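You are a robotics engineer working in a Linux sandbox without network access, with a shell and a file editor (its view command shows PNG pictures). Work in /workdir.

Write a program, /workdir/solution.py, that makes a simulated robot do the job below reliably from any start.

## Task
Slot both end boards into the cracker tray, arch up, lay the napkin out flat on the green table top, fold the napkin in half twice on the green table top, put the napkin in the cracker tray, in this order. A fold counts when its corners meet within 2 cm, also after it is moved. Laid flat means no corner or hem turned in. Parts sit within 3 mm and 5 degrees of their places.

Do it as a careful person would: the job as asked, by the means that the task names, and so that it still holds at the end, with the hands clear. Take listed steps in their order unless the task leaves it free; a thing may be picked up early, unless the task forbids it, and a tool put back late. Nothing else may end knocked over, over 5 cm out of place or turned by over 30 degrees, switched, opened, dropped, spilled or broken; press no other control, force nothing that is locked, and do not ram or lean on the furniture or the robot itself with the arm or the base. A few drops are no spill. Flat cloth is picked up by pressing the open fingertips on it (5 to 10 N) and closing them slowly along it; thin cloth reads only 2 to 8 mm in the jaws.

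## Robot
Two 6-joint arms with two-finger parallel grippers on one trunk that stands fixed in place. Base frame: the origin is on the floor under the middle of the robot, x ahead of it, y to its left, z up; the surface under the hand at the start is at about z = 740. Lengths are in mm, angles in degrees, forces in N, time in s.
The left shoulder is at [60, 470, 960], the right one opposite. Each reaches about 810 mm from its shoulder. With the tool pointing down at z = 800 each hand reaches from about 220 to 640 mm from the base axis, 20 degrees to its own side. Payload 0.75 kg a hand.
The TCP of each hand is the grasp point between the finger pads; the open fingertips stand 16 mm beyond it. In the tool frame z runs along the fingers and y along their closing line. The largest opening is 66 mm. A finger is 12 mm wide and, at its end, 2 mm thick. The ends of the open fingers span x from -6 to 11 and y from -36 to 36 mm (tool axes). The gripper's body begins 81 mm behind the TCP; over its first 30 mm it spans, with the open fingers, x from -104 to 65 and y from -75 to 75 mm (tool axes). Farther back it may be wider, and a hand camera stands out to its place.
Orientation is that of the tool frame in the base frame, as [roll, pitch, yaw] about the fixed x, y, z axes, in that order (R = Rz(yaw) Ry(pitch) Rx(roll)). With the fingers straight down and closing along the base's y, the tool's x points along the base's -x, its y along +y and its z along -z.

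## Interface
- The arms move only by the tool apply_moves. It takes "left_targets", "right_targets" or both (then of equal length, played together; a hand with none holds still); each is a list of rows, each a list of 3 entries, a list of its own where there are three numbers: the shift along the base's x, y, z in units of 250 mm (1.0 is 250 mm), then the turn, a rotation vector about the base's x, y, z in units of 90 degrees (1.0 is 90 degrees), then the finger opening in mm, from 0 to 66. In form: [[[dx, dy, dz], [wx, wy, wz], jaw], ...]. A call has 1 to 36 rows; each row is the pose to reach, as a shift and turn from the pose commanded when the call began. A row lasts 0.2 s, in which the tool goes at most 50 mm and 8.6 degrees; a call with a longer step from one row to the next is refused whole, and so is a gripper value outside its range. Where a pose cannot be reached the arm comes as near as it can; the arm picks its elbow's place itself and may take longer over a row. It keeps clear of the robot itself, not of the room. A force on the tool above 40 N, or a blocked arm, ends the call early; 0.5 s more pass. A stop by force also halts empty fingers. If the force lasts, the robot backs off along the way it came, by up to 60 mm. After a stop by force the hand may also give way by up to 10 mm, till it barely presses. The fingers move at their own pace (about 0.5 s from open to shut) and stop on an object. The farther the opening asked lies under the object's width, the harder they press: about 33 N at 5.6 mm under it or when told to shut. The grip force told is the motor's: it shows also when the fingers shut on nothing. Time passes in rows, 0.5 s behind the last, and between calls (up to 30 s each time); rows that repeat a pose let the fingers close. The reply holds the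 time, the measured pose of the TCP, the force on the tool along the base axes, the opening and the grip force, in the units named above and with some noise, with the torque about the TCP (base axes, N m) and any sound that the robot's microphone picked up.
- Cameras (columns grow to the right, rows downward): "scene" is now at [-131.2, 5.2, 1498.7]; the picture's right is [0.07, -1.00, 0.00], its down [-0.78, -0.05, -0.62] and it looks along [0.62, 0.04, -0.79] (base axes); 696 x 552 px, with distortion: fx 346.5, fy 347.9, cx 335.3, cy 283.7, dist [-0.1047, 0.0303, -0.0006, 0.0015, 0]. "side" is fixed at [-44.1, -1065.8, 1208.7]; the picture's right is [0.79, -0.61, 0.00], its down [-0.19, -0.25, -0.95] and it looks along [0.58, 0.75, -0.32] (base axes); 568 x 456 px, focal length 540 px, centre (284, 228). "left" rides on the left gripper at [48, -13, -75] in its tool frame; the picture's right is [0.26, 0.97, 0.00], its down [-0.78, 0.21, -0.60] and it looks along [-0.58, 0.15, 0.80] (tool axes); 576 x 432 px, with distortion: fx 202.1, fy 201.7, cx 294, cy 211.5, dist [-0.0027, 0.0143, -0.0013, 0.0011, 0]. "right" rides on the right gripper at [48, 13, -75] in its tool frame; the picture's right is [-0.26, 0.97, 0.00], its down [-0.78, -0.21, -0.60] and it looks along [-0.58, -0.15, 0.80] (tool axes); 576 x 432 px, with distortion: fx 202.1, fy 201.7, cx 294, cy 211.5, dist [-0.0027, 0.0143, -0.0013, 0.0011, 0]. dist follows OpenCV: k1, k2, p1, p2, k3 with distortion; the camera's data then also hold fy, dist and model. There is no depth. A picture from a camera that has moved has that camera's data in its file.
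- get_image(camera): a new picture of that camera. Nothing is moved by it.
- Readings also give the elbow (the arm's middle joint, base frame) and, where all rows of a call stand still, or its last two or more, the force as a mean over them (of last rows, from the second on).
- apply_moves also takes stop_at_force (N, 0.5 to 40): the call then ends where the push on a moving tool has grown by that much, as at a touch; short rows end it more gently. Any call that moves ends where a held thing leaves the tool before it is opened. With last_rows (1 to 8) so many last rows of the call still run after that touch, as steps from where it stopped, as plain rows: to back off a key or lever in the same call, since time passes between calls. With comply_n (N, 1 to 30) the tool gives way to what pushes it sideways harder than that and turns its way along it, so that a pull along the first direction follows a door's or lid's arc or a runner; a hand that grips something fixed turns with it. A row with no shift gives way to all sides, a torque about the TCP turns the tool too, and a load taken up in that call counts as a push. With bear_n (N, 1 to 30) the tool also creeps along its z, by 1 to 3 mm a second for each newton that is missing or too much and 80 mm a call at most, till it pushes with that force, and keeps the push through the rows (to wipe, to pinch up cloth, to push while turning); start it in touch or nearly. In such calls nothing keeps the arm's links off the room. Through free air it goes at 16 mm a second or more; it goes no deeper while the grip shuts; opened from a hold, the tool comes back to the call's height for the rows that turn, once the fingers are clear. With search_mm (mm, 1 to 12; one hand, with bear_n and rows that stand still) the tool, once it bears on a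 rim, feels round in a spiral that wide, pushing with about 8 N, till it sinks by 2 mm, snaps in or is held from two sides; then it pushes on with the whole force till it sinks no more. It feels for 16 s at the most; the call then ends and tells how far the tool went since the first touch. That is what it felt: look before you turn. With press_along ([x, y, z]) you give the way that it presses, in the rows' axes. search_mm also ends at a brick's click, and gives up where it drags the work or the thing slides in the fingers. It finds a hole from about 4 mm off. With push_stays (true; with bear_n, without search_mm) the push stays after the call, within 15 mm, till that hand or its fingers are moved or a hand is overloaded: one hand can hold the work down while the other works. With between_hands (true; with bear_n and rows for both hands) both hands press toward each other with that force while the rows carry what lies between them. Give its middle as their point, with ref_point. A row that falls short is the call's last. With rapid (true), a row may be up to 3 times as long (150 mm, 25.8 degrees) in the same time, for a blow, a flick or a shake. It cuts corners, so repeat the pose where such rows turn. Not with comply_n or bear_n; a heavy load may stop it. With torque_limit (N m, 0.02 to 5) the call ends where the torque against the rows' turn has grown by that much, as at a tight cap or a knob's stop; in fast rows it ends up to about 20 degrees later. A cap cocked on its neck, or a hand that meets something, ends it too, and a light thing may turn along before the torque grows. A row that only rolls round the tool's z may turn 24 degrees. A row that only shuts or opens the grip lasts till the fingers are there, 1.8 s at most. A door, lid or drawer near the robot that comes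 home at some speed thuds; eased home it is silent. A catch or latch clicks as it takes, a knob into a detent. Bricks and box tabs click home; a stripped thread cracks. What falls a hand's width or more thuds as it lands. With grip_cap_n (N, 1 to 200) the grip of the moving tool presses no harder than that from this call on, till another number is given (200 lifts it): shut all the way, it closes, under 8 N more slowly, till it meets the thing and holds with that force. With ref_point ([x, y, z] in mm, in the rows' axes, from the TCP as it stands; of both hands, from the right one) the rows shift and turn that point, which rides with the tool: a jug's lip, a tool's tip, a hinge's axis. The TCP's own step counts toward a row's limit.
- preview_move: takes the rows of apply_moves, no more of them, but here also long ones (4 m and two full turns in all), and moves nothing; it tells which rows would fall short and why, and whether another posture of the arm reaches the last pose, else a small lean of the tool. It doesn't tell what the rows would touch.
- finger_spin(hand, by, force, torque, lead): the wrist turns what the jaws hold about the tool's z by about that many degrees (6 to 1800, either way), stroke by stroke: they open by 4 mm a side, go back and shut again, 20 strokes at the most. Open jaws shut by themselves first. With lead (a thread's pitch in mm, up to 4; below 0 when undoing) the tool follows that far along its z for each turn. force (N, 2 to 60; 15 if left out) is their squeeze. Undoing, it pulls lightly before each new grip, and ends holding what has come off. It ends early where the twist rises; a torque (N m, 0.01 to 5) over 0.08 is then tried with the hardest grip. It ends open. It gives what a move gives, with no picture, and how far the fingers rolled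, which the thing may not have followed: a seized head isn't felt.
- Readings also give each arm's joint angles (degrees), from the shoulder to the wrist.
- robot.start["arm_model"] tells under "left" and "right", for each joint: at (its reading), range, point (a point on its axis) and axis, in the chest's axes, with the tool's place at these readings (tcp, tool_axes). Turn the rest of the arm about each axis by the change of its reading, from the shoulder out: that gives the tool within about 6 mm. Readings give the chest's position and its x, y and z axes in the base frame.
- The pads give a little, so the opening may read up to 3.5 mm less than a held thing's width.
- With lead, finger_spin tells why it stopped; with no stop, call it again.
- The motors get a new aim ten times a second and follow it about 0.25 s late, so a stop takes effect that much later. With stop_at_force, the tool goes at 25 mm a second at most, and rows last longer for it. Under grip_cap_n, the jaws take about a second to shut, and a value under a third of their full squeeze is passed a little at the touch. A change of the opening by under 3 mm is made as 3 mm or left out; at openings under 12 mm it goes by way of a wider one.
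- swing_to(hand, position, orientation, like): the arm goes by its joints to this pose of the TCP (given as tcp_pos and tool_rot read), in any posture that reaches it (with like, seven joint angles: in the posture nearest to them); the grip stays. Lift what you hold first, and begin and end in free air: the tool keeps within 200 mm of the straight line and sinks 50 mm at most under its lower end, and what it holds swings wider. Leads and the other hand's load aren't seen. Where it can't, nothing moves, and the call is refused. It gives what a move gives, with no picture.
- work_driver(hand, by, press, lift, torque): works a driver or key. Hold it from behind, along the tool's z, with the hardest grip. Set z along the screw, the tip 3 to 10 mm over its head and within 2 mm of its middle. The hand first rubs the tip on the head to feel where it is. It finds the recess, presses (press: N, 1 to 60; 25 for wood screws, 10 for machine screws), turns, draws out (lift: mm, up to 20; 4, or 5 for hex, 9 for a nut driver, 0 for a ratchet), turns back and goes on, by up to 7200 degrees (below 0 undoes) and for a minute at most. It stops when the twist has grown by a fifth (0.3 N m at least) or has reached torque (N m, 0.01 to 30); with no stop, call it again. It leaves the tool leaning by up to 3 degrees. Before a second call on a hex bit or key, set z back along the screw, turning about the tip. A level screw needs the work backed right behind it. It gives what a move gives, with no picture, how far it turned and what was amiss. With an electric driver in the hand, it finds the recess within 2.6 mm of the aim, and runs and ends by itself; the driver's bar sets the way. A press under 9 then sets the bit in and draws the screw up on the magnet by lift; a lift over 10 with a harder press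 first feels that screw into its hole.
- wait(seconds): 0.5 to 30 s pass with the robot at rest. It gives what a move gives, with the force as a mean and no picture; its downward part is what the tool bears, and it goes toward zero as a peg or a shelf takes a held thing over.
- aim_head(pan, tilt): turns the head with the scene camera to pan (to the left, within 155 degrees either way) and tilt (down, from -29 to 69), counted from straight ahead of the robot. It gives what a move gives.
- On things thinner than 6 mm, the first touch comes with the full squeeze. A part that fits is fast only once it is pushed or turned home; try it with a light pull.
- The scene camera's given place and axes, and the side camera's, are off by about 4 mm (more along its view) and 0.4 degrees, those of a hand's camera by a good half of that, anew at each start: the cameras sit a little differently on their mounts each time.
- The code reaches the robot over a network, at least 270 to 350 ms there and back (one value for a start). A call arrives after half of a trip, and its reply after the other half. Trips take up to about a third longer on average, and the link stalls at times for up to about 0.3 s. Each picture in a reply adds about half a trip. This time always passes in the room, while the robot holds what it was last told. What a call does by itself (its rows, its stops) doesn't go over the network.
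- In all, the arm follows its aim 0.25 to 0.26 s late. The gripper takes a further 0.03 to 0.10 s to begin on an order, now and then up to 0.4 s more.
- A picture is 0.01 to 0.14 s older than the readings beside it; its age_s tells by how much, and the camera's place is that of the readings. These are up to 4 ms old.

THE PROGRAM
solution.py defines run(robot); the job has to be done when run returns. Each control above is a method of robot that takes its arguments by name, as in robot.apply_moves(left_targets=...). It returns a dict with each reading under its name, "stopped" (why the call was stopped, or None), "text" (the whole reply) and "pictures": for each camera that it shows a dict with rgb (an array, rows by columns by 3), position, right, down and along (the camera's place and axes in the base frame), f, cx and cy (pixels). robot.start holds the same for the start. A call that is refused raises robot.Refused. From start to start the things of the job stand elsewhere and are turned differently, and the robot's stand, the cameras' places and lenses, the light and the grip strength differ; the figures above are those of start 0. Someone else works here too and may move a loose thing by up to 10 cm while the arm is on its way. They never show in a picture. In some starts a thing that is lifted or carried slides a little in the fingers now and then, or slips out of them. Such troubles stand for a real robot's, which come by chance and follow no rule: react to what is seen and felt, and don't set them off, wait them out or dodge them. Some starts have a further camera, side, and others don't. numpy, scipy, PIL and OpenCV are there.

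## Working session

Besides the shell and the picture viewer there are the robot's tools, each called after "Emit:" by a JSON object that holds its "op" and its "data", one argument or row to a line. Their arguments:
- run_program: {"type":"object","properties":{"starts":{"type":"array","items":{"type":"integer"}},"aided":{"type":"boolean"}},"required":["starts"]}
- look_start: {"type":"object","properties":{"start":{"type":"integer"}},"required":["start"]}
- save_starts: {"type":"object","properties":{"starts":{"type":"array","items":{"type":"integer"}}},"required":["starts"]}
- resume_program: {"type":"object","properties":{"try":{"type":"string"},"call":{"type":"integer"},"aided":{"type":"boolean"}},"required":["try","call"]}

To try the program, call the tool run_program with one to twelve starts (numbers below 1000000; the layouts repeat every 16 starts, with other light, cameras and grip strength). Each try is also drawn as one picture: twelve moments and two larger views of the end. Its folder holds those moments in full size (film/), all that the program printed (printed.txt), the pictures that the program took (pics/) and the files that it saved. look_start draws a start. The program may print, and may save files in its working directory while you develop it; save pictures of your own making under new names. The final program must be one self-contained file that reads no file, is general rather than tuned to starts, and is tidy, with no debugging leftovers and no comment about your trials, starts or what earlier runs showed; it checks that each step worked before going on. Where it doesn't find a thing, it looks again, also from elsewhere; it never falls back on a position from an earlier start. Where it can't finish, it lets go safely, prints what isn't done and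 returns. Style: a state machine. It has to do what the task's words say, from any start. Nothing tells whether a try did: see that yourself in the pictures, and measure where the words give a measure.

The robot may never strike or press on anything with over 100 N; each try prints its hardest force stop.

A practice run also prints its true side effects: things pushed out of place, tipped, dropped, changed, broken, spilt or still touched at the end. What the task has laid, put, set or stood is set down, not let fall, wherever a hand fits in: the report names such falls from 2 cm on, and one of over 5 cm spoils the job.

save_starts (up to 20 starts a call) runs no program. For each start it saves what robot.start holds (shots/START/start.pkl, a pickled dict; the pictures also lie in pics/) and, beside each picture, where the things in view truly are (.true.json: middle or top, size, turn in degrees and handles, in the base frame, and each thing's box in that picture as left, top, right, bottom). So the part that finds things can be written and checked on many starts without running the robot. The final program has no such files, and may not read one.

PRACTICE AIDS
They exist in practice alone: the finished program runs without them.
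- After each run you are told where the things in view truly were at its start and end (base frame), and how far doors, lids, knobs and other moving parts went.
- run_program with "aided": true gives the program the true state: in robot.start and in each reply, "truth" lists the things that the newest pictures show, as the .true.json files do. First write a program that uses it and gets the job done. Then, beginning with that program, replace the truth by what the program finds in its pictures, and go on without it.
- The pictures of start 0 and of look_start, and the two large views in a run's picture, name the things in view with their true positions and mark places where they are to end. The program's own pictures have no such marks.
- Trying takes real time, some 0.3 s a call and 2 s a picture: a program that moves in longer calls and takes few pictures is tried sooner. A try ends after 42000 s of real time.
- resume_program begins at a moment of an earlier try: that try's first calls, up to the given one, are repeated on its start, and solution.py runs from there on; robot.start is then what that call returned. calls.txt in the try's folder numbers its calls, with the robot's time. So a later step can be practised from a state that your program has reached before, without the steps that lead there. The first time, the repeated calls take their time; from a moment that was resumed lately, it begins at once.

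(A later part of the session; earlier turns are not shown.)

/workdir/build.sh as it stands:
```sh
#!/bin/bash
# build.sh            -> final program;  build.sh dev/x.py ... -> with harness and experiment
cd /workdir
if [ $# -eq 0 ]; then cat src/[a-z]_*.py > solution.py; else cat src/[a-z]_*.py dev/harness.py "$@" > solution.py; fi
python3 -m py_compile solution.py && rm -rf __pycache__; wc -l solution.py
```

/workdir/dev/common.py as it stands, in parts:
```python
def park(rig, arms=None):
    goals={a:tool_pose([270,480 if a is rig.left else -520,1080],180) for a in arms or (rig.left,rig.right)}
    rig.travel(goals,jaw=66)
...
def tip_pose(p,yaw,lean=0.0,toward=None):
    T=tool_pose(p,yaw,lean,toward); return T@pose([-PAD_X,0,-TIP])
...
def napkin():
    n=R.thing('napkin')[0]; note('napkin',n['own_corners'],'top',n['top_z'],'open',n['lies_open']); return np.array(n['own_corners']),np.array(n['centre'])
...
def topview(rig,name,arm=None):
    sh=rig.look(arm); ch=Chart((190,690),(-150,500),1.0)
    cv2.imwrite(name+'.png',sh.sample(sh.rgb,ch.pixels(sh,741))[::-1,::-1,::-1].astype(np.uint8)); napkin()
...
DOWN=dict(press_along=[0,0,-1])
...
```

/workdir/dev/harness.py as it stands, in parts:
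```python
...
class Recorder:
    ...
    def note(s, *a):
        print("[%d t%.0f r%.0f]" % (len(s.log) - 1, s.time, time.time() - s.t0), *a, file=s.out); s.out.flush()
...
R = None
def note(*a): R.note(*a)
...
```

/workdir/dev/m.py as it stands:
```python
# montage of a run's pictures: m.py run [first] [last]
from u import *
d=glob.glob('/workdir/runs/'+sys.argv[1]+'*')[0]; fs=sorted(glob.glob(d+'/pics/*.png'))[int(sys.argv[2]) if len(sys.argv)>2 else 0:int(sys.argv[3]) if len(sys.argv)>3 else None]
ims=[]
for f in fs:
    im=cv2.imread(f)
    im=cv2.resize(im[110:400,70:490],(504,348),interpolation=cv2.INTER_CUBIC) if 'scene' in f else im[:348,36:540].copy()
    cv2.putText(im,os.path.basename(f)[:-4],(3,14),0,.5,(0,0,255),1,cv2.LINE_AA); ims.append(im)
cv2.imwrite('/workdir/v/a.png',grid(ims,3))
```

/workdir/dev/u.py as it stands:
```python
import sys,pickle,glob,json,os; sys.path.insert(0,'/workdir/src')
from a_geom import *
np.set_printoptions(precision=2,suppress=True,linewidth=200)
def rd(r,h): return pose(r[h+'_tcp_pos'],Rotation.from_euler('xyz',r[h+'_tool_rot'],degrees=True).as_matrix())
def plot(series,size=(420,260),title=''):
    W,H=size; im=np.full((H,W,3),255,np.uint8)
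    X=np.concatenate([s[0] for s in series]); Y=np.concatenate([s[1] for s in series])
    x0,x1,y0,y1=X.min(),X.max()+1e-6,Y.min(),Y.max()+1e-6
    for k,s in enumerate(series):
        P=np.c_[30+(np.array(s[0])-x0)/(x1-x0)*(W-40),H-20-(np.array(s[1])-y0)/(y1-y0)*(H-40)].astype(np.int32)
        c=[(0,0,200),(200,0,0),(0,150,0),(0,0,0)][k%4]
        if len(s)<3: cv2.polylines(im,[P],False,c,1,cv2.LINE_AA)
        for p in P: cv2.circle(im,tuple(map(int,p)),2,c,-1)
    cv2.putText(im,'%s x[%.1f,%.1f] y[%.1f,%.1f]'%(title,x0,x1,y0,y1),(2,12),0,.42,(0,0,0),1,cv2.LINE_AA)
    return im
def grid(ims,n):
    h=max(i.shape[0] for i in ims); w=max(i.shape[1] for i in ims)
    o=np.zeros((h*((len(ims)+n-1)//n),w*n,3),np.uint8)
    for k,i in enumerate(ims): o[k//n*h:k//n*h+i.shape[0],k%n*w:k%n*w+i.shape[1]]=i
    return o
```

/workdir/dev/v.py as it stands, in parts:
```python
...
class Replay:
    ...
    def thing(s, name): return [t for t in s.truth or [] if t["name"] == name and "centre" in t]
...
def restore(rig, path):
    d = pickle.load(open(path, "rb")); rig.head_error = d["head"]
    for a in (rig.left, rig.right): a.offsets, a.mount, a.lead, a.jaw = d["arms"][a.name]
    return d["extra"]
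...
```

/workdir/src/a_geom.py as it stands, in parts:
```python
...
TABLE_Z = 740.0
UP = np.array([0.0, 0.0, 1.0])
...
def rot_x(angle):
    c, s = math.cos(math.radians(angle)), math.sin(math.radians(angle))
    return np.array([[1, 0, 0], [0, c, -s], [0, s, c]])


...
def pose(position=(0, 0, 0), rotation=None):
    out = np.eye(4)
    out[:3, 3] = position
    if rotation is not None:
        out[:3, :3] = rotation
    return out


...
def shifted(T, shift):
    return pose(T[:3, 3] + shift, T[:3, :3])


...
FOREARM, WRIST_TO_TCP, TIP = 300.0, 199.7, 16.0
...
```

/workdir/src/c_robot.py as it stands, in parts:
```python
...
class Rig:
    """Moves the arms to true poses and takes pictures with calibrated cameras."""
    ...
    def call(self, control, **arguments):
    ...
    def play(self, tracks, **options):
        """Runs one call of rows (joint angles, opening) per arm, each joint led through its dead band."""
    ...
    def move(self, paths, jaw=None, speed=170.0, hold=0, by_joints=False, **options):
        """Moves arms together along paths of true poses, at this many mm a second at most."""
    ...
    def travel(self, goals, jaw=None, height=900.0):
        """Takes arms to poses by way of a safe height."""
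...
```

```bash
cd /workdir; cat runs/014*/dev.txt; cd dev; python3 m.py 014
```

```text
[0 t168 r0] slack [np.float64(33.727722582021656), np.float64(17.47842450495746)]
[4 t176 r30] bear left tip [429.8 257.6 739.9] F [-3.3  2.  11.6] gap 39.8 right tip [433.  -26.7 746. ] F [-2.1 -4.7  7.6] gap 40.5
[5 t182 r80] shut 5.8s left tip [431.4 257.7 740. ] F [-1.4  0.6  8.1] gap 1.7 right tip [430.4 -22.2 745.7] F [-1.7 -1.6  8.9] gap 0.0
[7 t186 r112] shut 1.9s left tip [431.4 257.7 740. ] F [-0.8 -0.1  8.2] gap 1.7 right tip [429.4 -16.3 745.6] F [1.2 1.9 8.3] gap 0.0
[9 t193 r198] shut 5.8s left tip [431.4 257.6 740. ] F [-1.4 -1.   8.2] gap 1.7 right tip [432.4 -16.  745.9] F [ 1.3 -0.4  7.8] gap 5.1
[10 t193 r203] napkin [[286.0, -53.0, 741.0], [302.0, 276.0, 741.0], [567.0, 304.0, 754.0], [577.0, -30.0, 748.0]] top 758.0 open 0.85
[11 t197 r242] up left tip [491.6 162.7 916.8] F [-6.   3.4 -0.6] gap 1.7 right tip [ 485.2 -129.3  920. ] F [ 7.6  4.9 -0.5] gap 2.0
[12 t197 r245] napkin [[485.0, -141.0, 760.0], [461.0, 173.0, 789.0], [515.0, 199.0, 785.0], [508.0, -127.0, 772.0]] top 932.0 open 0.12
[13 t202 r284] laid left tip [283.3 164.7 748.6] F [ 3.4 -3.1 -2.6] gap 1.7 right tip [ 280.1 -129.8  764.7] F [ 3.7  3.  -2.5] gap 2.0
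[14 t202 r288] napkin [[426.0, -144.0, 743.0], [385.0, 173.0, 741.0], [419.0, 202.0, 746.0], [424.0, -130.0, 750.0]] top 775.0 open 0.45
[14 t202 r288] kept state
[15 t204 r299] napkin [[425.0, -144.0, 743.0], [384.0, 173.0, 741.0], [420.0, 201.0, 745.0], [423.0, -130.0, 750.0]] top 766.0 open 0.47
[18 t210 r320] napkin [[425.0, -144.0, 743.0], [384.0, 173.0, 741.0], [419.0, 200.0, 746.0], [423.0, -130.0, 750.0]] top 764.0 open 0.47
[18 t210 r320] kept state
[18 t210 r320] napkin [[425.0, -144.0, 743.0], [384.0, 173.0, 741.0], [419.0, 200.0, 746.0], [423.0, -130.0, 750.0]] top 764.0 open 0.47
[18 t210 r320] slack [np.float64(-9.285991663173263), np.float64(20.855222388822668)]
[18 t210 r320] Traceback (most recent call last):
  File "solution.py", line 841, in run
    try: experiment(R)
         ~~~~~~~~~~^^^
  File "solution.py", line 945, in experiment
    pinch3(rig,{L:([far-20,y],180,20),Rr:([far-138,y],180,-25)}); rig.look(L); rig.look(Rr); napkin(); keep(rig)
    ~~~~~~^^^^^^^^^^^^^^^^^^^^^^^^^^^^^^^^^^^^^^^^^^^^^^^^^^^^^^
  File "solution.py", line 926, in pinch3
    rig.travel(at(50),jaw=opening,height=850); rig.move(at(14),speed=100); rig.move(at(5),speed=50)
    ~~~~~~~~~~^^^^^^^^^^^^^^^^^^^^^^^^^^^^^^^
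  File "solution.py", line 583, in travel
    reply = self.move(paths, jaw, by_joints=True)
  File "solution.py", line 550, in move
    curves = {arm: self.curve(arm, *path[leg - 1:leg + 1], by_joints) for arm, path in paths.items()}
                   ~~~~~~~~~~^^^^^^^^^^^^^^^^^^^^^^^^^^^^^^^^^^^^^^^^
  File "solution.py", line 560, in curve
    a, b = arm.joints(A), arm.joints(B)
                          ~~~~~~~~~~^^^
  File "solution.py", line 463, in joints
    raise Setback(f"a pose is out of the {self.name} arm's reach")
<run_path>.Setback: a pose is out of the left arm's reach
```

View /workdir/v/a.png

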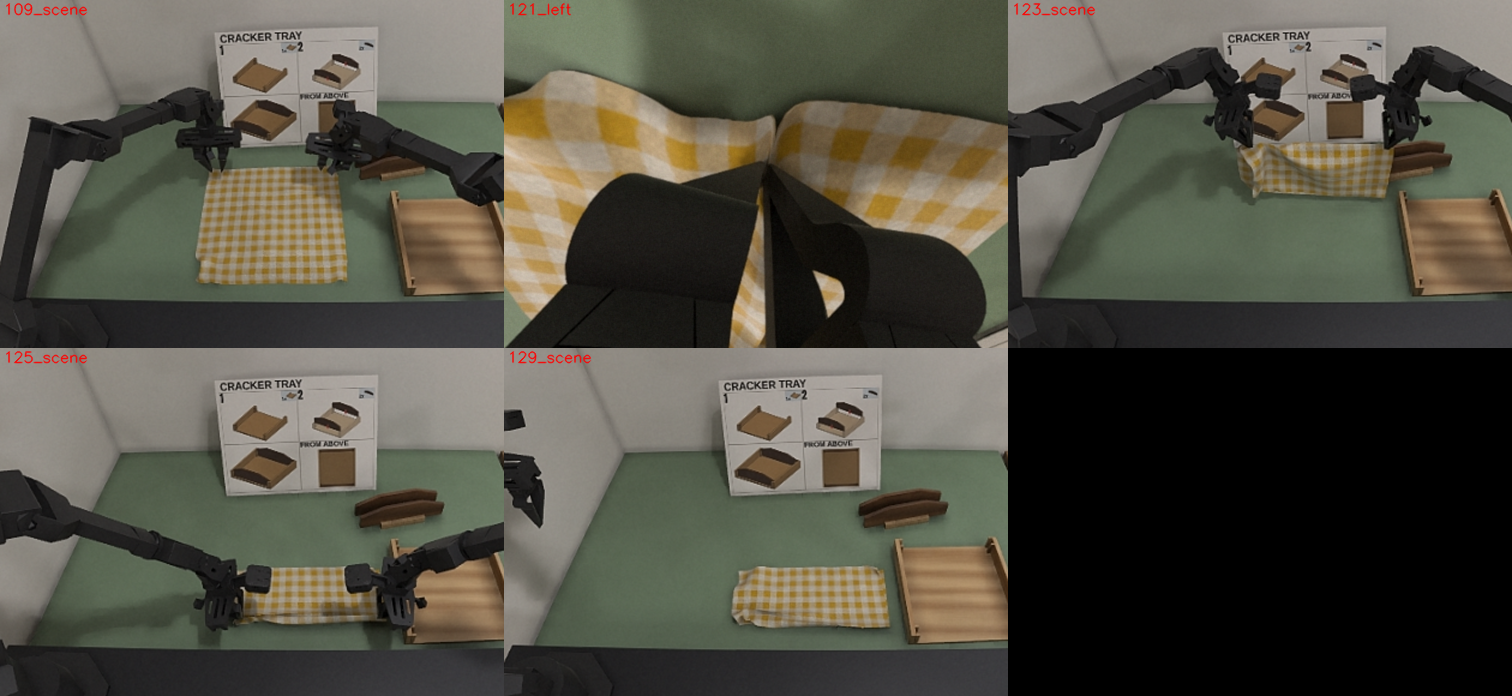

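```bash
cd /workdir
cat > dev/e11.py <<'E'
def experiment(R):
    rig=Rig(R); L,Rr=rig.left,rig.right
    restore(rig,'/workdir/runs/006_start9/state_16.pkl'); L.jaw=Rr.jaw=24
    np.set_printoptions(precision=2)
    def at(a,p,h,tilt):
        T=tip_pose([p[0],p[1],TABLE_Z+h+(5.5 if a is Rr else 0)],90 if a is L else 270,0 if a is L else -15)
        return T@pose([0,0,TIP])@pose((0,0,0),rot_x(tilt))@pose([0,0,-TIP])
    tl=lambda a:math.degrees(math.asin(a.pose[2,1]))
    P={L:[330,330],Rr:[330,-100]}
    rig.travel({a:at(a,P[a],30,0) for a in P},jaw=66,height=850)
    for t in (-3,-1.5,0,1.5,3,0):
        rig.move({a:at(a,P[a],4,t) for a in P},speed=60)
        rig.play({a:[(a.q,66)]*2 for a in P},bear_n=5,**DOWN)
        note('tilt',t,*[x for a in P for x in (a.name,round(tl(a),2),a.tip,a.force[2])])
    rig.play({a:[(a.q,0)]*2 for a in P},bear_n=5,**DOWN); note('shut',*[x for a in P for x in (a.name,round(tl(a),2),a.tip,a.force[2])])
    rig.move({a:at(a,P[a],30,0) for a in P},jaw=44)
    k=0
    for force,tilts in ((8,(0,1.5,-1.5)),(16,(0,1.5,-1.5,3,-3))):
      for t in tilts:
        C=np.array(R.thing('napkin')[0]['own_corners']); u=(0.2+0.2*(k%4)); d=12 if k<4 else 60; k+=1
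        P={L:C[1]+u*(C[2]-C[1])-[0,d,0],Rr:C[0]+u*(C[3]-C[0])+[0,d,0]}
        if k>4: P={a:p-[30,0,0] for a,p in P.items()}
        rig.move({a:[at(a,P[a],25,t),at(a,P[a],4,t)] for a in P},speed=120,jaw=44)
        t0=R.time
        rig.play({a:[(a.q,44)]*3+[(a.q,0)] for a in P},bear_n=force,**DOWN)
        note('F',force,'t',t,'%.1fs'%(R.time-t0),*[x for a in P for x in (a.name,round(tl(a),2),a.tip-P[a],a.force[2],'GAP',a.gap)])
        rig.play({a:[(a.q,44)] for a in P},bear_n=6,**DOWN); napkin()
        rig.move({a:shifted(a.pose,UP*25) for a in P})
    park(rig); topview(rig,'top')
E
./build.sh dev/common.py dev/e11.py
```

```text
950 solution.py
```

Emit:
{"op": "resume_program", "data": {
  "try": "013_start9",
  "call": 78,
  "aided": true
}}

```text
start 9: the program ran to its end; ended at 215 s after 27 calls; force stops 0; side effects: none; picture: runs/015_start9/film.png
truly, at the start (base frame, mm): cracker tray middle [362.0, -301.0, 761.0], turned -89.0 degrees; end board middle [583.0, -216.0, 775.0], turned -77.0 degrees; end board middle [626.0, -206.0, 775.0], turned -77.0 degrees; napkin middle [403.0, 327.0, 756.0], its own corners [[345.0, 357.0, 740.0], [303.0, 263.0, 741.0], [500.0, 318.0, 741.0], [441.0, 462.0, 741.0]], 33% lying open; green table top top [545.0, 40.0, 740.0], turned -90.0 degrees; cracker tray top [362.0, -301.0, 748.0], turned -89.0 degrees; pineapple pulp bundle middle [315.0, -740.0, 763.0], turned -90.0 degrees; small saucer middle [315.0, -740.0, 748.0], turned -90.0 degrees; wooden piston middle [350.0, -635.0, 763.0], turned -90.0 degrees; juice glass middle [295.0, -855.0, 765.0], turned -90.0 degrees; perforated sleeve middle [485.0, -665.0, 775.0], turned -90.0 degrees; juice pan middle [469.0, -815.0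, 753.0], turned -90.0 degrees; press frame middle [422.0, -1040.0, 858.0], turned -90.0 degrees
truly, at the end (base frame, mm): cracker tray middle [362.0, -301.0, 761.0], turned -89.0 degrees; end board middle [583.0, -216.0, 775.0], turned -77.0 degrees; end board middle [626.0, -206.0, 775.0], turned -77.0 degrees; napkin middle [419.0, 122.0, 742.0], its own corners [[258.0, -56.0, 741.0], [262.0, 276.0, 749.0], [559.0, 302.0, 755.0], [589.0, -27.0, 748.0]], 94% lying open; green table top top [545.0, 40.0, 740.0], turned -90.0 degrees; cracker tray top [362.0, -301.0, 748.0], turned -89.0 degrees; board rack middle [605.0, -211.0, 749.0], turned -77.0 degrees; leaflet middle [786.0, 54.0, 873.0], turned -87.0 degrees
.row_count(arm, curve, speed) for arm, curve in curves.items())
                ~~~~~~~~~~~~~~^^^^^^^^^^^^^^^^^^^
  File "solution.py", line 566, in row_count
    poses = [forward(arm.name, curve(part)) for part in np.linspace(0, 1, 7)]
                               ~~~~~^^^^^^
  File "solution.py", line 562, in <lambda>
    return lambda part: arm.joints(blend(A, B, part))
                        ~~~~~~~~~~^^^^^^^^^^^^^^^^^^^
  File "solution.py", line 463, in joints
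    raise Setback(f"a pose is out of the {self.name} arm's reach")
<run_path>.Setback: a pose is out of the right arm's reach

calls 27 sim 215 real 245
```

```bash
cd /workdir; cat runs/015*/dev.txt; cp runs/015*/top.png v/a.png
```

```text
[3 t175 r17] tilt -3 left 2.96 [328.59 329.98 740.48] 9.9 right 2.54 [332.43 -98.06 745.98] 1.9
[5 t178 r24] tilt -1.5 left 1.54 [328.86 331.52 739.77] 8.9 right 1.49 [ 330.34 -100.84  744.78] 3.8
[7 t180 r31] tilt 0 left 0.1 [331.22 330.23 739.32] 2.2 right -0.13 [ 330.01 -100.67  744.47] 6.9
[9 t182 r39] tilt 1.5 left -1.34 [330.52 330.21 740.11] 2.6 right -1.57 [ 330.11 -100.99  745.22] 8.8
[11 t184 r45] tilt 3 left -3.07 [331.44 329.22 741.15] 5.4 right -3.05 [ 330.05 -101.29  746.01] 9.9
[13 t187 r50] tilt 0 left 0.09 [331.48 329.27 739.01] 8.0 right 0.18 [330.44 -98.82 744.14] 9.0
[14 t189 r54] shut left 0.4 [330.41 328.73 738.98] 8.9 right 0.09 [329.   -95.25 743.9 ] 11.8
[17 t199 r126] F 8 t 0 6.4s left 0.17 [-1.2   0.72 -4.24] 10.5 GAP 6.5 right -0.12 [-1.79  6.11  3.64] 9.3 GAP 2.0
[18 t200 r141] napkin [[271.0, -59.0, 741.0], [271.0, 257.0, 762.0], [572.0, 293.0, 754.0], [581.0, -41.0, 748.0]] top 762.0 open 0.92
[21 t206 r178] F 8 t 1.5 2.7s left -1.08 [  1.94  -0.63 -13.87] 10.4 GAP 2.0 right -1.32 [-0.51  0.04  1.71] 9.9 GAP 0.0
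[22 t207 r195] napkin [[276.0, -65.0, 741.0], [250.0, 264.0, 749.0], [556.0, 305.0, 754.0], [590.0, -27.0, 748.0]] top 756.0 open 0.93
[25 t213 r223] F 8 t -1.5 2.6s left 1.79 [  1.7    0.09 -11.8 ] 7.7 GAP 2.0 right 1.38 [0.36 0.22 0.3 ] 10.1 GAP 0.0
[26 t214 r236] napkin [[258.0, -56.0, 741.0], [262.0, 276.0, 749.0], [559.0, 302.0, 755.0], [589.0, -27.0, 748.0]] top 755.0 open 0.94
[27 t215 r245] Traceback (most recent call last):
  File "solution.py", line 841, in run
    try: experiment(R)
         ~~~~~~~~~~^^^
  File "solution.py", line 944, in experiment
    rig.move({a:[at(a,P[a],25,t),at(a,P[a],4,t)] for a in P},speed=120,jaw=44)
    ~~~~~~~~^^^^^^^^^^^^^^^^^^^^^^^^^^^^^^^^^^^^^^^^^^^^^^^^^^^^^^^^^^^^^^^^^^
  File "solution.py", line 551, in move
    count = max(self.row_count(arm, curve, speed) for arm, curve in curves.items())
  File "solution.py", line 551, in <genexpr>
    count = max(self.row_count(arm, curve, speed) for arm, curve in curves.items())
                ~~~~~~~~~~~~~~^^^^^^^^^^^^^^^^^^^
  File "solution.py", line 566, in row_count
    poses = [forward(arm.name, curve(part)) for part in np.linspace(0, 1, 7)]
                               ~~~~~^^^^^^
  File "solution.py", line 562, in <lambda>
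    return lambda part: arm.joints(blend(A, B, part))
                        ~~~~~~~~~~^^^^^^^^^^^^^^^^^^^
  File "solution.py", line 463, in joints
    raise Setback(f"a pose is out of the {self.name} arm's reach")
<run_path>.Setback: a pose is out of the right arm's reach
cp: cannot stat 'runs/015*/top.png': No such file or directory
```

View /workdir/v/a.png

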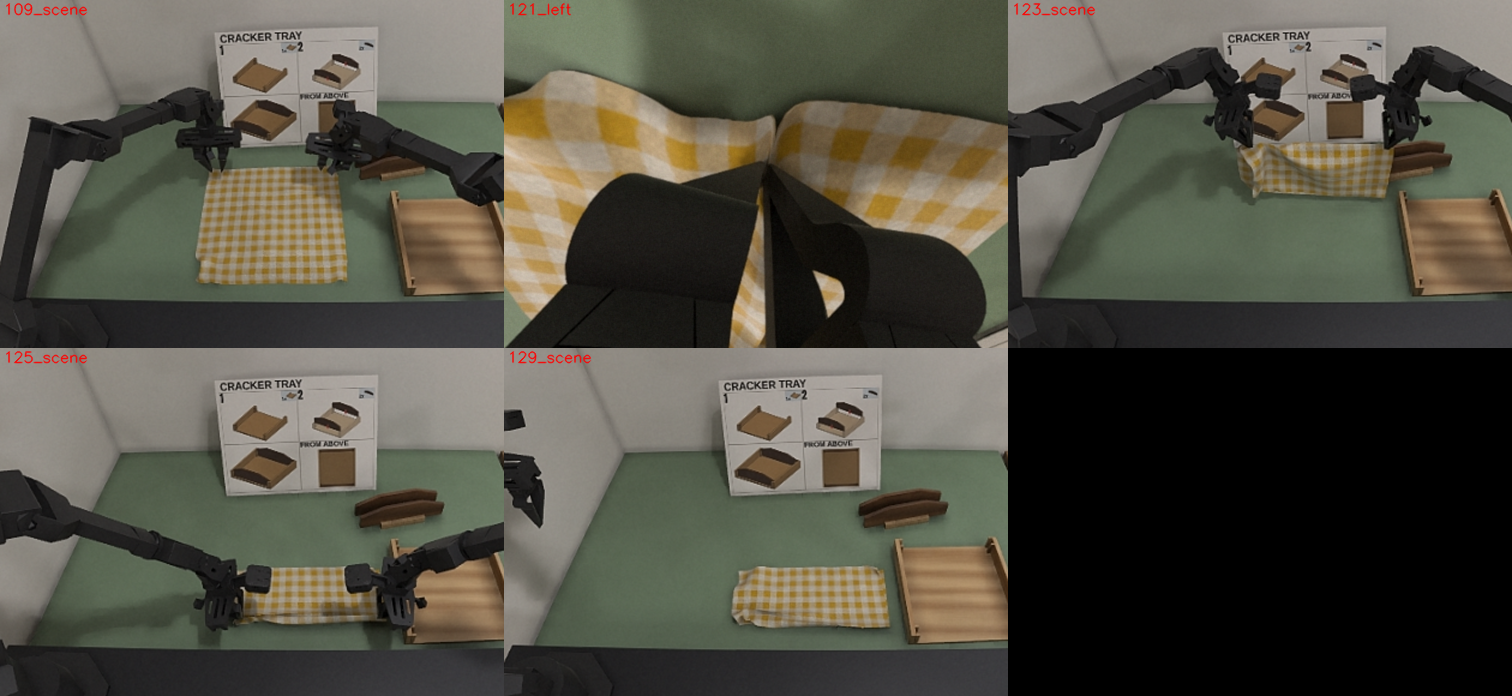

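```bash
cd /workdir; cat > dev/e11.py <<'E'
def experiment(R):
    rig=Rig(R); L,Rr=rig.left,rig.right
    restore(rig,'/workdir/runs/006_start9/state_16.pkl'); L.jaw=Rr.jaw=24
    np.set_printoptions(precision=2)
    def at(a,p,h,tilt):
        T=tip_pose([p[0],p[1],TABLE_Z+h+(5.5 if a is Rr else 0)],90 if a is L else 270,-20)
        return T@pose([0,0,TIP])@pose((0,0,0),rot_x(tilt))@pose([0,0,-TIP])
    tl=lambda a:math.degrees(math.asin(a.pose[2,1]))
    P={L:[330,250],Rr:[330,-40]}
    rig.travel({a:at(a,P[a],30,0) for a in P},jaw=44,height=850)
    spots=[(.15,14),(.35,14),(.55,14),(.15,55),(.33,55),(.5,55),(.25,14),(.45,14),(.24,55),(.42,55)]
    for (u,d),(force,o,t) in zip(spots,[(16,44,1.4),(16,44,-1.4),(8,62,1.4),(8,62,-1.4),(8,44,0),(3,44,0),(3,44,1.4),(26,44,-1.4),(16,44,0),(8,62,0)]):
        C=np.array(R.thing('napkin')[0]['own_corners']); C[:,2]=740
        P={L:C[1]+u*(C[2]-C[1])-[0,d+10,0],Rr:C[0]+u*(C[3]-C[0])+[0,d,0]}
        try: rig.move({a:[at(a,P[a],25,t),at(a,P[a],4,t)] for a in P},speed=120,jaw=o)
        except Setback: continue
        t0=R.time
        rig.play({a:[(a.q,o)]*3+[(a.q,0)] for a in P},bear_n=force,**DOWN)
        note('F',force,'o',o,'t',t,'%.1fs'%(R.time-t0),*[x for a in P for x in (a.name,round(tl(a),2),a.tip-P[a],a.force[2],'GAP',a.gap)])
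        rig.play({a:[(a.q,o)] for a in P},bear_n=6,**DOWN); napkin()
        rig.move({a:shifted(a.pose,UP*25) for a in P})
    park(rig); topview(rig,'top')
E
./build.sh dev/common.py dev/e11.py
```

```text
943 solution.py
```

Emit:
{"op": "resume_program", "data": {
  "try": "013_start9",
  "call": 78,
  "aided": true
}}

```text
start 9: the program ran to its end; ended at 275 s after 43 calls; force stops 0; side effects: none; picture: runs/016_start9/film.png
truly, at the start (base frame, mm): cracker tray middle [362.0, -301.0, 761.0], turned -89.0 degrees; end board middle [583.0, -216.0, 775.0], turned -77.0 degrees; end board middle [626.0, -206.0, 775.0], turned -77.0 degrees; napkin middle [403.0, 327.0, 756.0], its own corners [[345.0, 357.0, 740.0], [303.0, 263.0, 741.0], [500.0, 318.0, 741.0], [441.0, 462.0, 741.0]], 33% lying open; green table top top [545.0, 40.0, 740.0], turned -90.0 degrees; cracker tray top [362.0, -301.0, 748.0], turned -89.0 degrees; pineapple pulp bundle middle [315.0, -740.0, 763.0], turned -90.0 degrees; small saucer middle [315.0, -740.0, 748.0], turned -90.0 degrees; wooden piston middle [350.0, -635.0, 763.0], turned -90.0 degrees; juice glass middle [295.0, -855.0, 765.0], turned -90.0 degrees; perforated sleeve middle [485.0, -665.0, 775.0], turned -90.0 degrees; juice pan middle [469.0, -815.0, 753.0], turned -90.0 degrees; press frame middle [422.0, -1040.0, 858.0], turned -90.0 degrees
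truly, at the end (base frame, mm): cracker tray middle [362.0, -301.0, 761.0], turned -89.0 degrees; end board middle [583.0, -216.0, 775.0], turned -77.0 degrees; end board middle [626.0, -206.0, 775.0], turned -77.0 degrees; napkin middle [397.0, 116.0, 744.0], its own corners [[278.0, -53.0, 741.0], [277.0, 279.0, 741.0], [572.0, 261.0, 754.0], [485.0, -61.0, 747.0]], 77% lying open; green table top top [545.0, 40.0, 740.0], turned -90.0 degrees; cracker tray top [362.0, -301.0, 748.0], turned -89.0 degrees; wooden piston middle [350.0, -635.0, 763.0], turned -90.0 degrees; pineapple pulp bundle middle [315.0, -740.0, 763.0], turned -90.0 degrees; perforated sleeve middle [485.0, -665.0, 775.0], turned -90.0 degrees; small saucer middle [315.0, -740.0, 748.0], turned -90.0 degrees
calls 43 sim 274 real 825
```

```bash
cd /workdir; cat runs/016*/dev.txt; cp runs/016*/top.png v/a.png
```

```text
[3 t177 r40] F 16 o 44 t 1.4 2.7s left -0.67 [ 2.29 -5.21  1.98] 13.6 GAP 4.8 right -2.06 [-1.27  9.45  6.2 ] 14.5 GAP 2.0
[4 t178 r52] napkin [[279.0, -57.0, 741.0], [280.0, 269.0, 745.0], [578.0, 295.0, 754.0], [587.0, -39.0, 748.0]] top 757.0 open 0.92
[7 t183 r81] F 16 o 44 t -1.4 2.3s left 2.63 [ 7.1  -4.78  1.68] 19.7 GAP 2.0 right 0.78 [3.19 4.86 5.74] 17.4 GAP 2.0
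[8 t185 r90] napkin [[308.0, -62.0, 741.0], [279.0, 267.0, 741.0], [550.0, 306.0, 755.0], [580.0, -25.0, 749.0]] top 760.0 open 0.85
[11 t194 r168] F 8 o 62 t 1.4 6.4s left -0.21 [ 6.17 -2.42  1.75] 11.1 GAP 4.4 right -1.57 [4.33 2.09 5.94] 9.2 GAP 2.4
[12 t195 r183] napkin [[301.0, -70.0, 741.0], [274.0, 259.0, 741.0], [556.0, 300.0, 754.0], [571.0, -28.0, 748.0]] top 762.0 open 0.85
[15 t205 r258] F 8 o 62 t -1.4 6.5s left 2.09 [-0.45  0.17  2.45] 9.9 GAP 2.0 right 0.72 [-3.22  2.23  6.46] 10.2 GAP 1.7
[16 t207 r270] napkin [[293.0, -63.0, 741.0], [256.0, 254.0, 741.0], [557.0, 299.0, 754.0], [568.0, -36.0, 749.0]] top 769.0 open 0.86
[19 t216 r351] F 8 o 44 t 0 6.4s left 0.68 [ 4.2  -2.12  2.01] 9.9 GAP 2.0 right -0.7 [3.92 3.79 6.21] 8.7 GAP 4.8
[20 t217 r361] napkin [[309.0, -73.0, 741.0], [266.0, 256.0, 741.0], [557.0, 299.0, 754.0], [567.0, -36.0, 749.0]] top 762.0 open 0.85
[23 t226 r437] F 3 o 44 t 0 6.4s left 0.69 [ 4.53 -1.65  2.09] 6.7 GAP 1.7 right -0.15 [2.82 2.17 6.43] 5.0 GAP 6.1
[24 t227 r448] napkin [[309.0, -73.0, 741.0], [262.0, 256.0, 741.0], [551.0, 302.0, 754.0], [569.0, -30.0, 747.0]] top 761.0 open 0.85
[27 t233 r481] F 3 o 44 t 1.4 2.7s left -0.69 [ 0.18 -0.87  2.09] 9.3 GAP 0.0 right -1.7 [-2.55  5.    6.22] 7.3 GAP 0.0
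[28 t234 r492] napkin [[298.0, -71.0, 741.0], [253.0, 256.0, 741.0], [551.0, 303.0, 754.0], [569.0, -30.0, 747.0]] top 758.0 open 0.87
[31 t243 r568] F 26 o 44 t -1.4 6.4s left 2.7 [ 8.44 -6.72  1.33] 28.4 GAP 2.7 right -0.99 [12.81 16.5   5.72] 29.5 GAP 2.0
[32 t245 r583] napkin [[312.0, -74.0, 741.0], [273.0, 258.0, 741.0], [553.0, 303.0, 755.0], [576.0, -23.0, 750.0]] top 760.0 open 0.84
[35 t254 r674] F 16 o 44 t 0 6.4s left 0.4 [-2.67  0.07  1.91] 16.3 GAP 3.4 right 0.74 [-6.1  -1.21  6.22] 17.0 GAP 7.5
[36 t256 r685] napkin [[289.0, -56.0, 741.0], [266.0, 270.0, 741.0], [570.0, 270.0, 755.0], [495.0, -52.0, 751.0]] top 771.0 open 0.79
[39 t261 r741] F 8 o 62 t 0 2.7s left 0.3 [3.07 2.35 1.85] 9.8 GAP 11.9 right -0.48 [1.4  1.86 6.69] 10.9 GAP 2.0
[40 t267 r797] napkin [[278.0, -53.0, 741.0], [280.0, 278.0, 741.0], [572.0, 261.0, 754.0], [483.0, -59.0, 747.0]] top 768.0 open 0.76
[43 t274 r825] napkin [[278.0, -53.0, 741.0], [277.0, 279.0, 741.0], [572.0, 261.0, 754.0], [485.0, -61.0, 747.0]] top 770.0 open 0.77
```

```bash
cd /workdir
cat dev/e4.py dev/e5.py | cut -c1-260; grep -h napkin runs/007*/dev.txt runs/008*/dev.txt | cut -c1-170; cd dev; python3 - <<'E'
from u import *
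fs=[f for r in ('007','008') for f in sorted(glob.glob('/workdir/runs/'+r+'*/pics/*scene.png'))]
ims=[]
for f in fs:
    im=cv2.imread(f)[130:400,90:450].copy(); cv2.putText(im,f.split('/')[3][:3]+os.path.basename(f)[:3],(3,14),0,.5,(0,0,255),1,cv2.LINE_AA); ims.append(im)
cv2.imwrite('/workdir/v/a.png',grid(ims,4))
E
```

```text
def experiment(R):
    rig=Rig(R); L,Rr=rig.left,rig.right
    restore(rig,'/workdir/runs/006_start9/state_16.pkl'); L.jaw=0
    status('start',L); y0=yaw_of(L.pose); note(y0)
    yaw=180 if abs(wrap(y0-180))<90 else 0
    rig.move({L:[tip_pose([380,390,950],yaw),tip_pose([370,400,1105],yaw)]},hold=1); status('up',L); rig.look(); napkin()
    rig.move({L:[tip_pose([370,330,1090],yaw),tip_pose([370,200,980],yaw),tip_pose([370,0,790],yaw),tip_pose([370,-30,760],yaw)]},speed=150); status('laid',L); rig.look(); napkin()
    rig.move({L:tip_pose([370,-30,743],yaw)},speed=80)
    rig.play({L:[(L.q,0)]*2+[(L.q,40)]},bear_n=3); status('open',L)
    rig.move({L:tip_pose([370,-30,850],yaw)},jaw=40); rig.look(L)
    rig.travel({L:tip_pose([330,250,1050],180)},jaw=66); rig.look(L); rig.look(); napkin()
    keep(rig)
def experiment(R):
    rig=Rig(R); L,Rr=rig.left,rig.right
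    restore(rig,'/workdir/runs/006_start9/state_16.pkl')
    pinch2(rig,{L:([447,231],-137),Rr:([378,-6],10)}); rig.look(L); rig.look(Rr); napkin()
    def both(x,z,lean,half=135,y=130,yl=-45,yr=45): return {L:tip_pose([x,y+half,z],yl,lean*0.5),Rr:tip_pose([x,y-half,z],yr,lean)}
    rig.move(both(380,900,15,120,110,-90,30)); 
    rig.move(both(290,1070,25,130,110,-60,45),hold=2); status('up',L,Rr); rig.look(); napkin(); keep(rig)
    P=[both(320,1030,25,130,120),both(420,900,25,130,125),both(520,790,30,130,130),both(545,760,30,130,130)]
    rig.move({a:[p[a] for p in P] for a in (L,Rr)},speed=150); status('laid',L,Rr); rig.look(); napkin(); keep(rig)
    rig.grip((L,Rr),40); rig.move(both(530,830,25,150,130)); park(rig); topview(rig,'top'); keep(rig)
[2 t55 r40] napkin [[348.0, 332.0, 830.0], [415.0, 289.0, 741.0], [398.0, 405.0, 822.0], [397.0, 405.0, 1101.0]] top 1125.0 open 0.18
[4 t61 r105] napkin [[356.0, 200.0, 741.0], [405.0, 264.0, 741.0], [421.0, 250.0, 741.0], [379.0, -13.0, 747.0]] top 783.0 open 0.52
[11 t70 r156] napkin [[357.0, 197.0, 741.0], [405.0, 262.0, 741.0], [428.0, 251.0, 741.0], [372.0, -4.0, 741.0]] top 781.0 open 0.53
[8 t89 r137] napkin [[356.0, 195.0, 741.0], [400.0, 261.0, 741.0], [444.0, 228.0, 774.0], [378.0, -13.0, 766.0]] top 800.0 open 0.5
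[11 t95 r188] napkin [[301.0, -22.0, 762.0], [291.0, 311.0, 794.0], [298.0, 229.0, 1073.0], [297.0, -12.0, 1079.0]] top 1099.0 open 0.11
[13 t99 r220] napkin [[305.0, -6.0, 741.0], [300.0, 326.0, 741.0], [493.0, 253.0, 831.0], [471.0, -7.0, 839.0]] top 858.0 open 0.58
[18 t111 r259] napkin [[305.0, -6.0, 741.0], [300.0, 326.0, 741.0], [474.0, 252.0, 742.0], [573.0, 20.0, 756.0]] top 771.0 open 0.69
```

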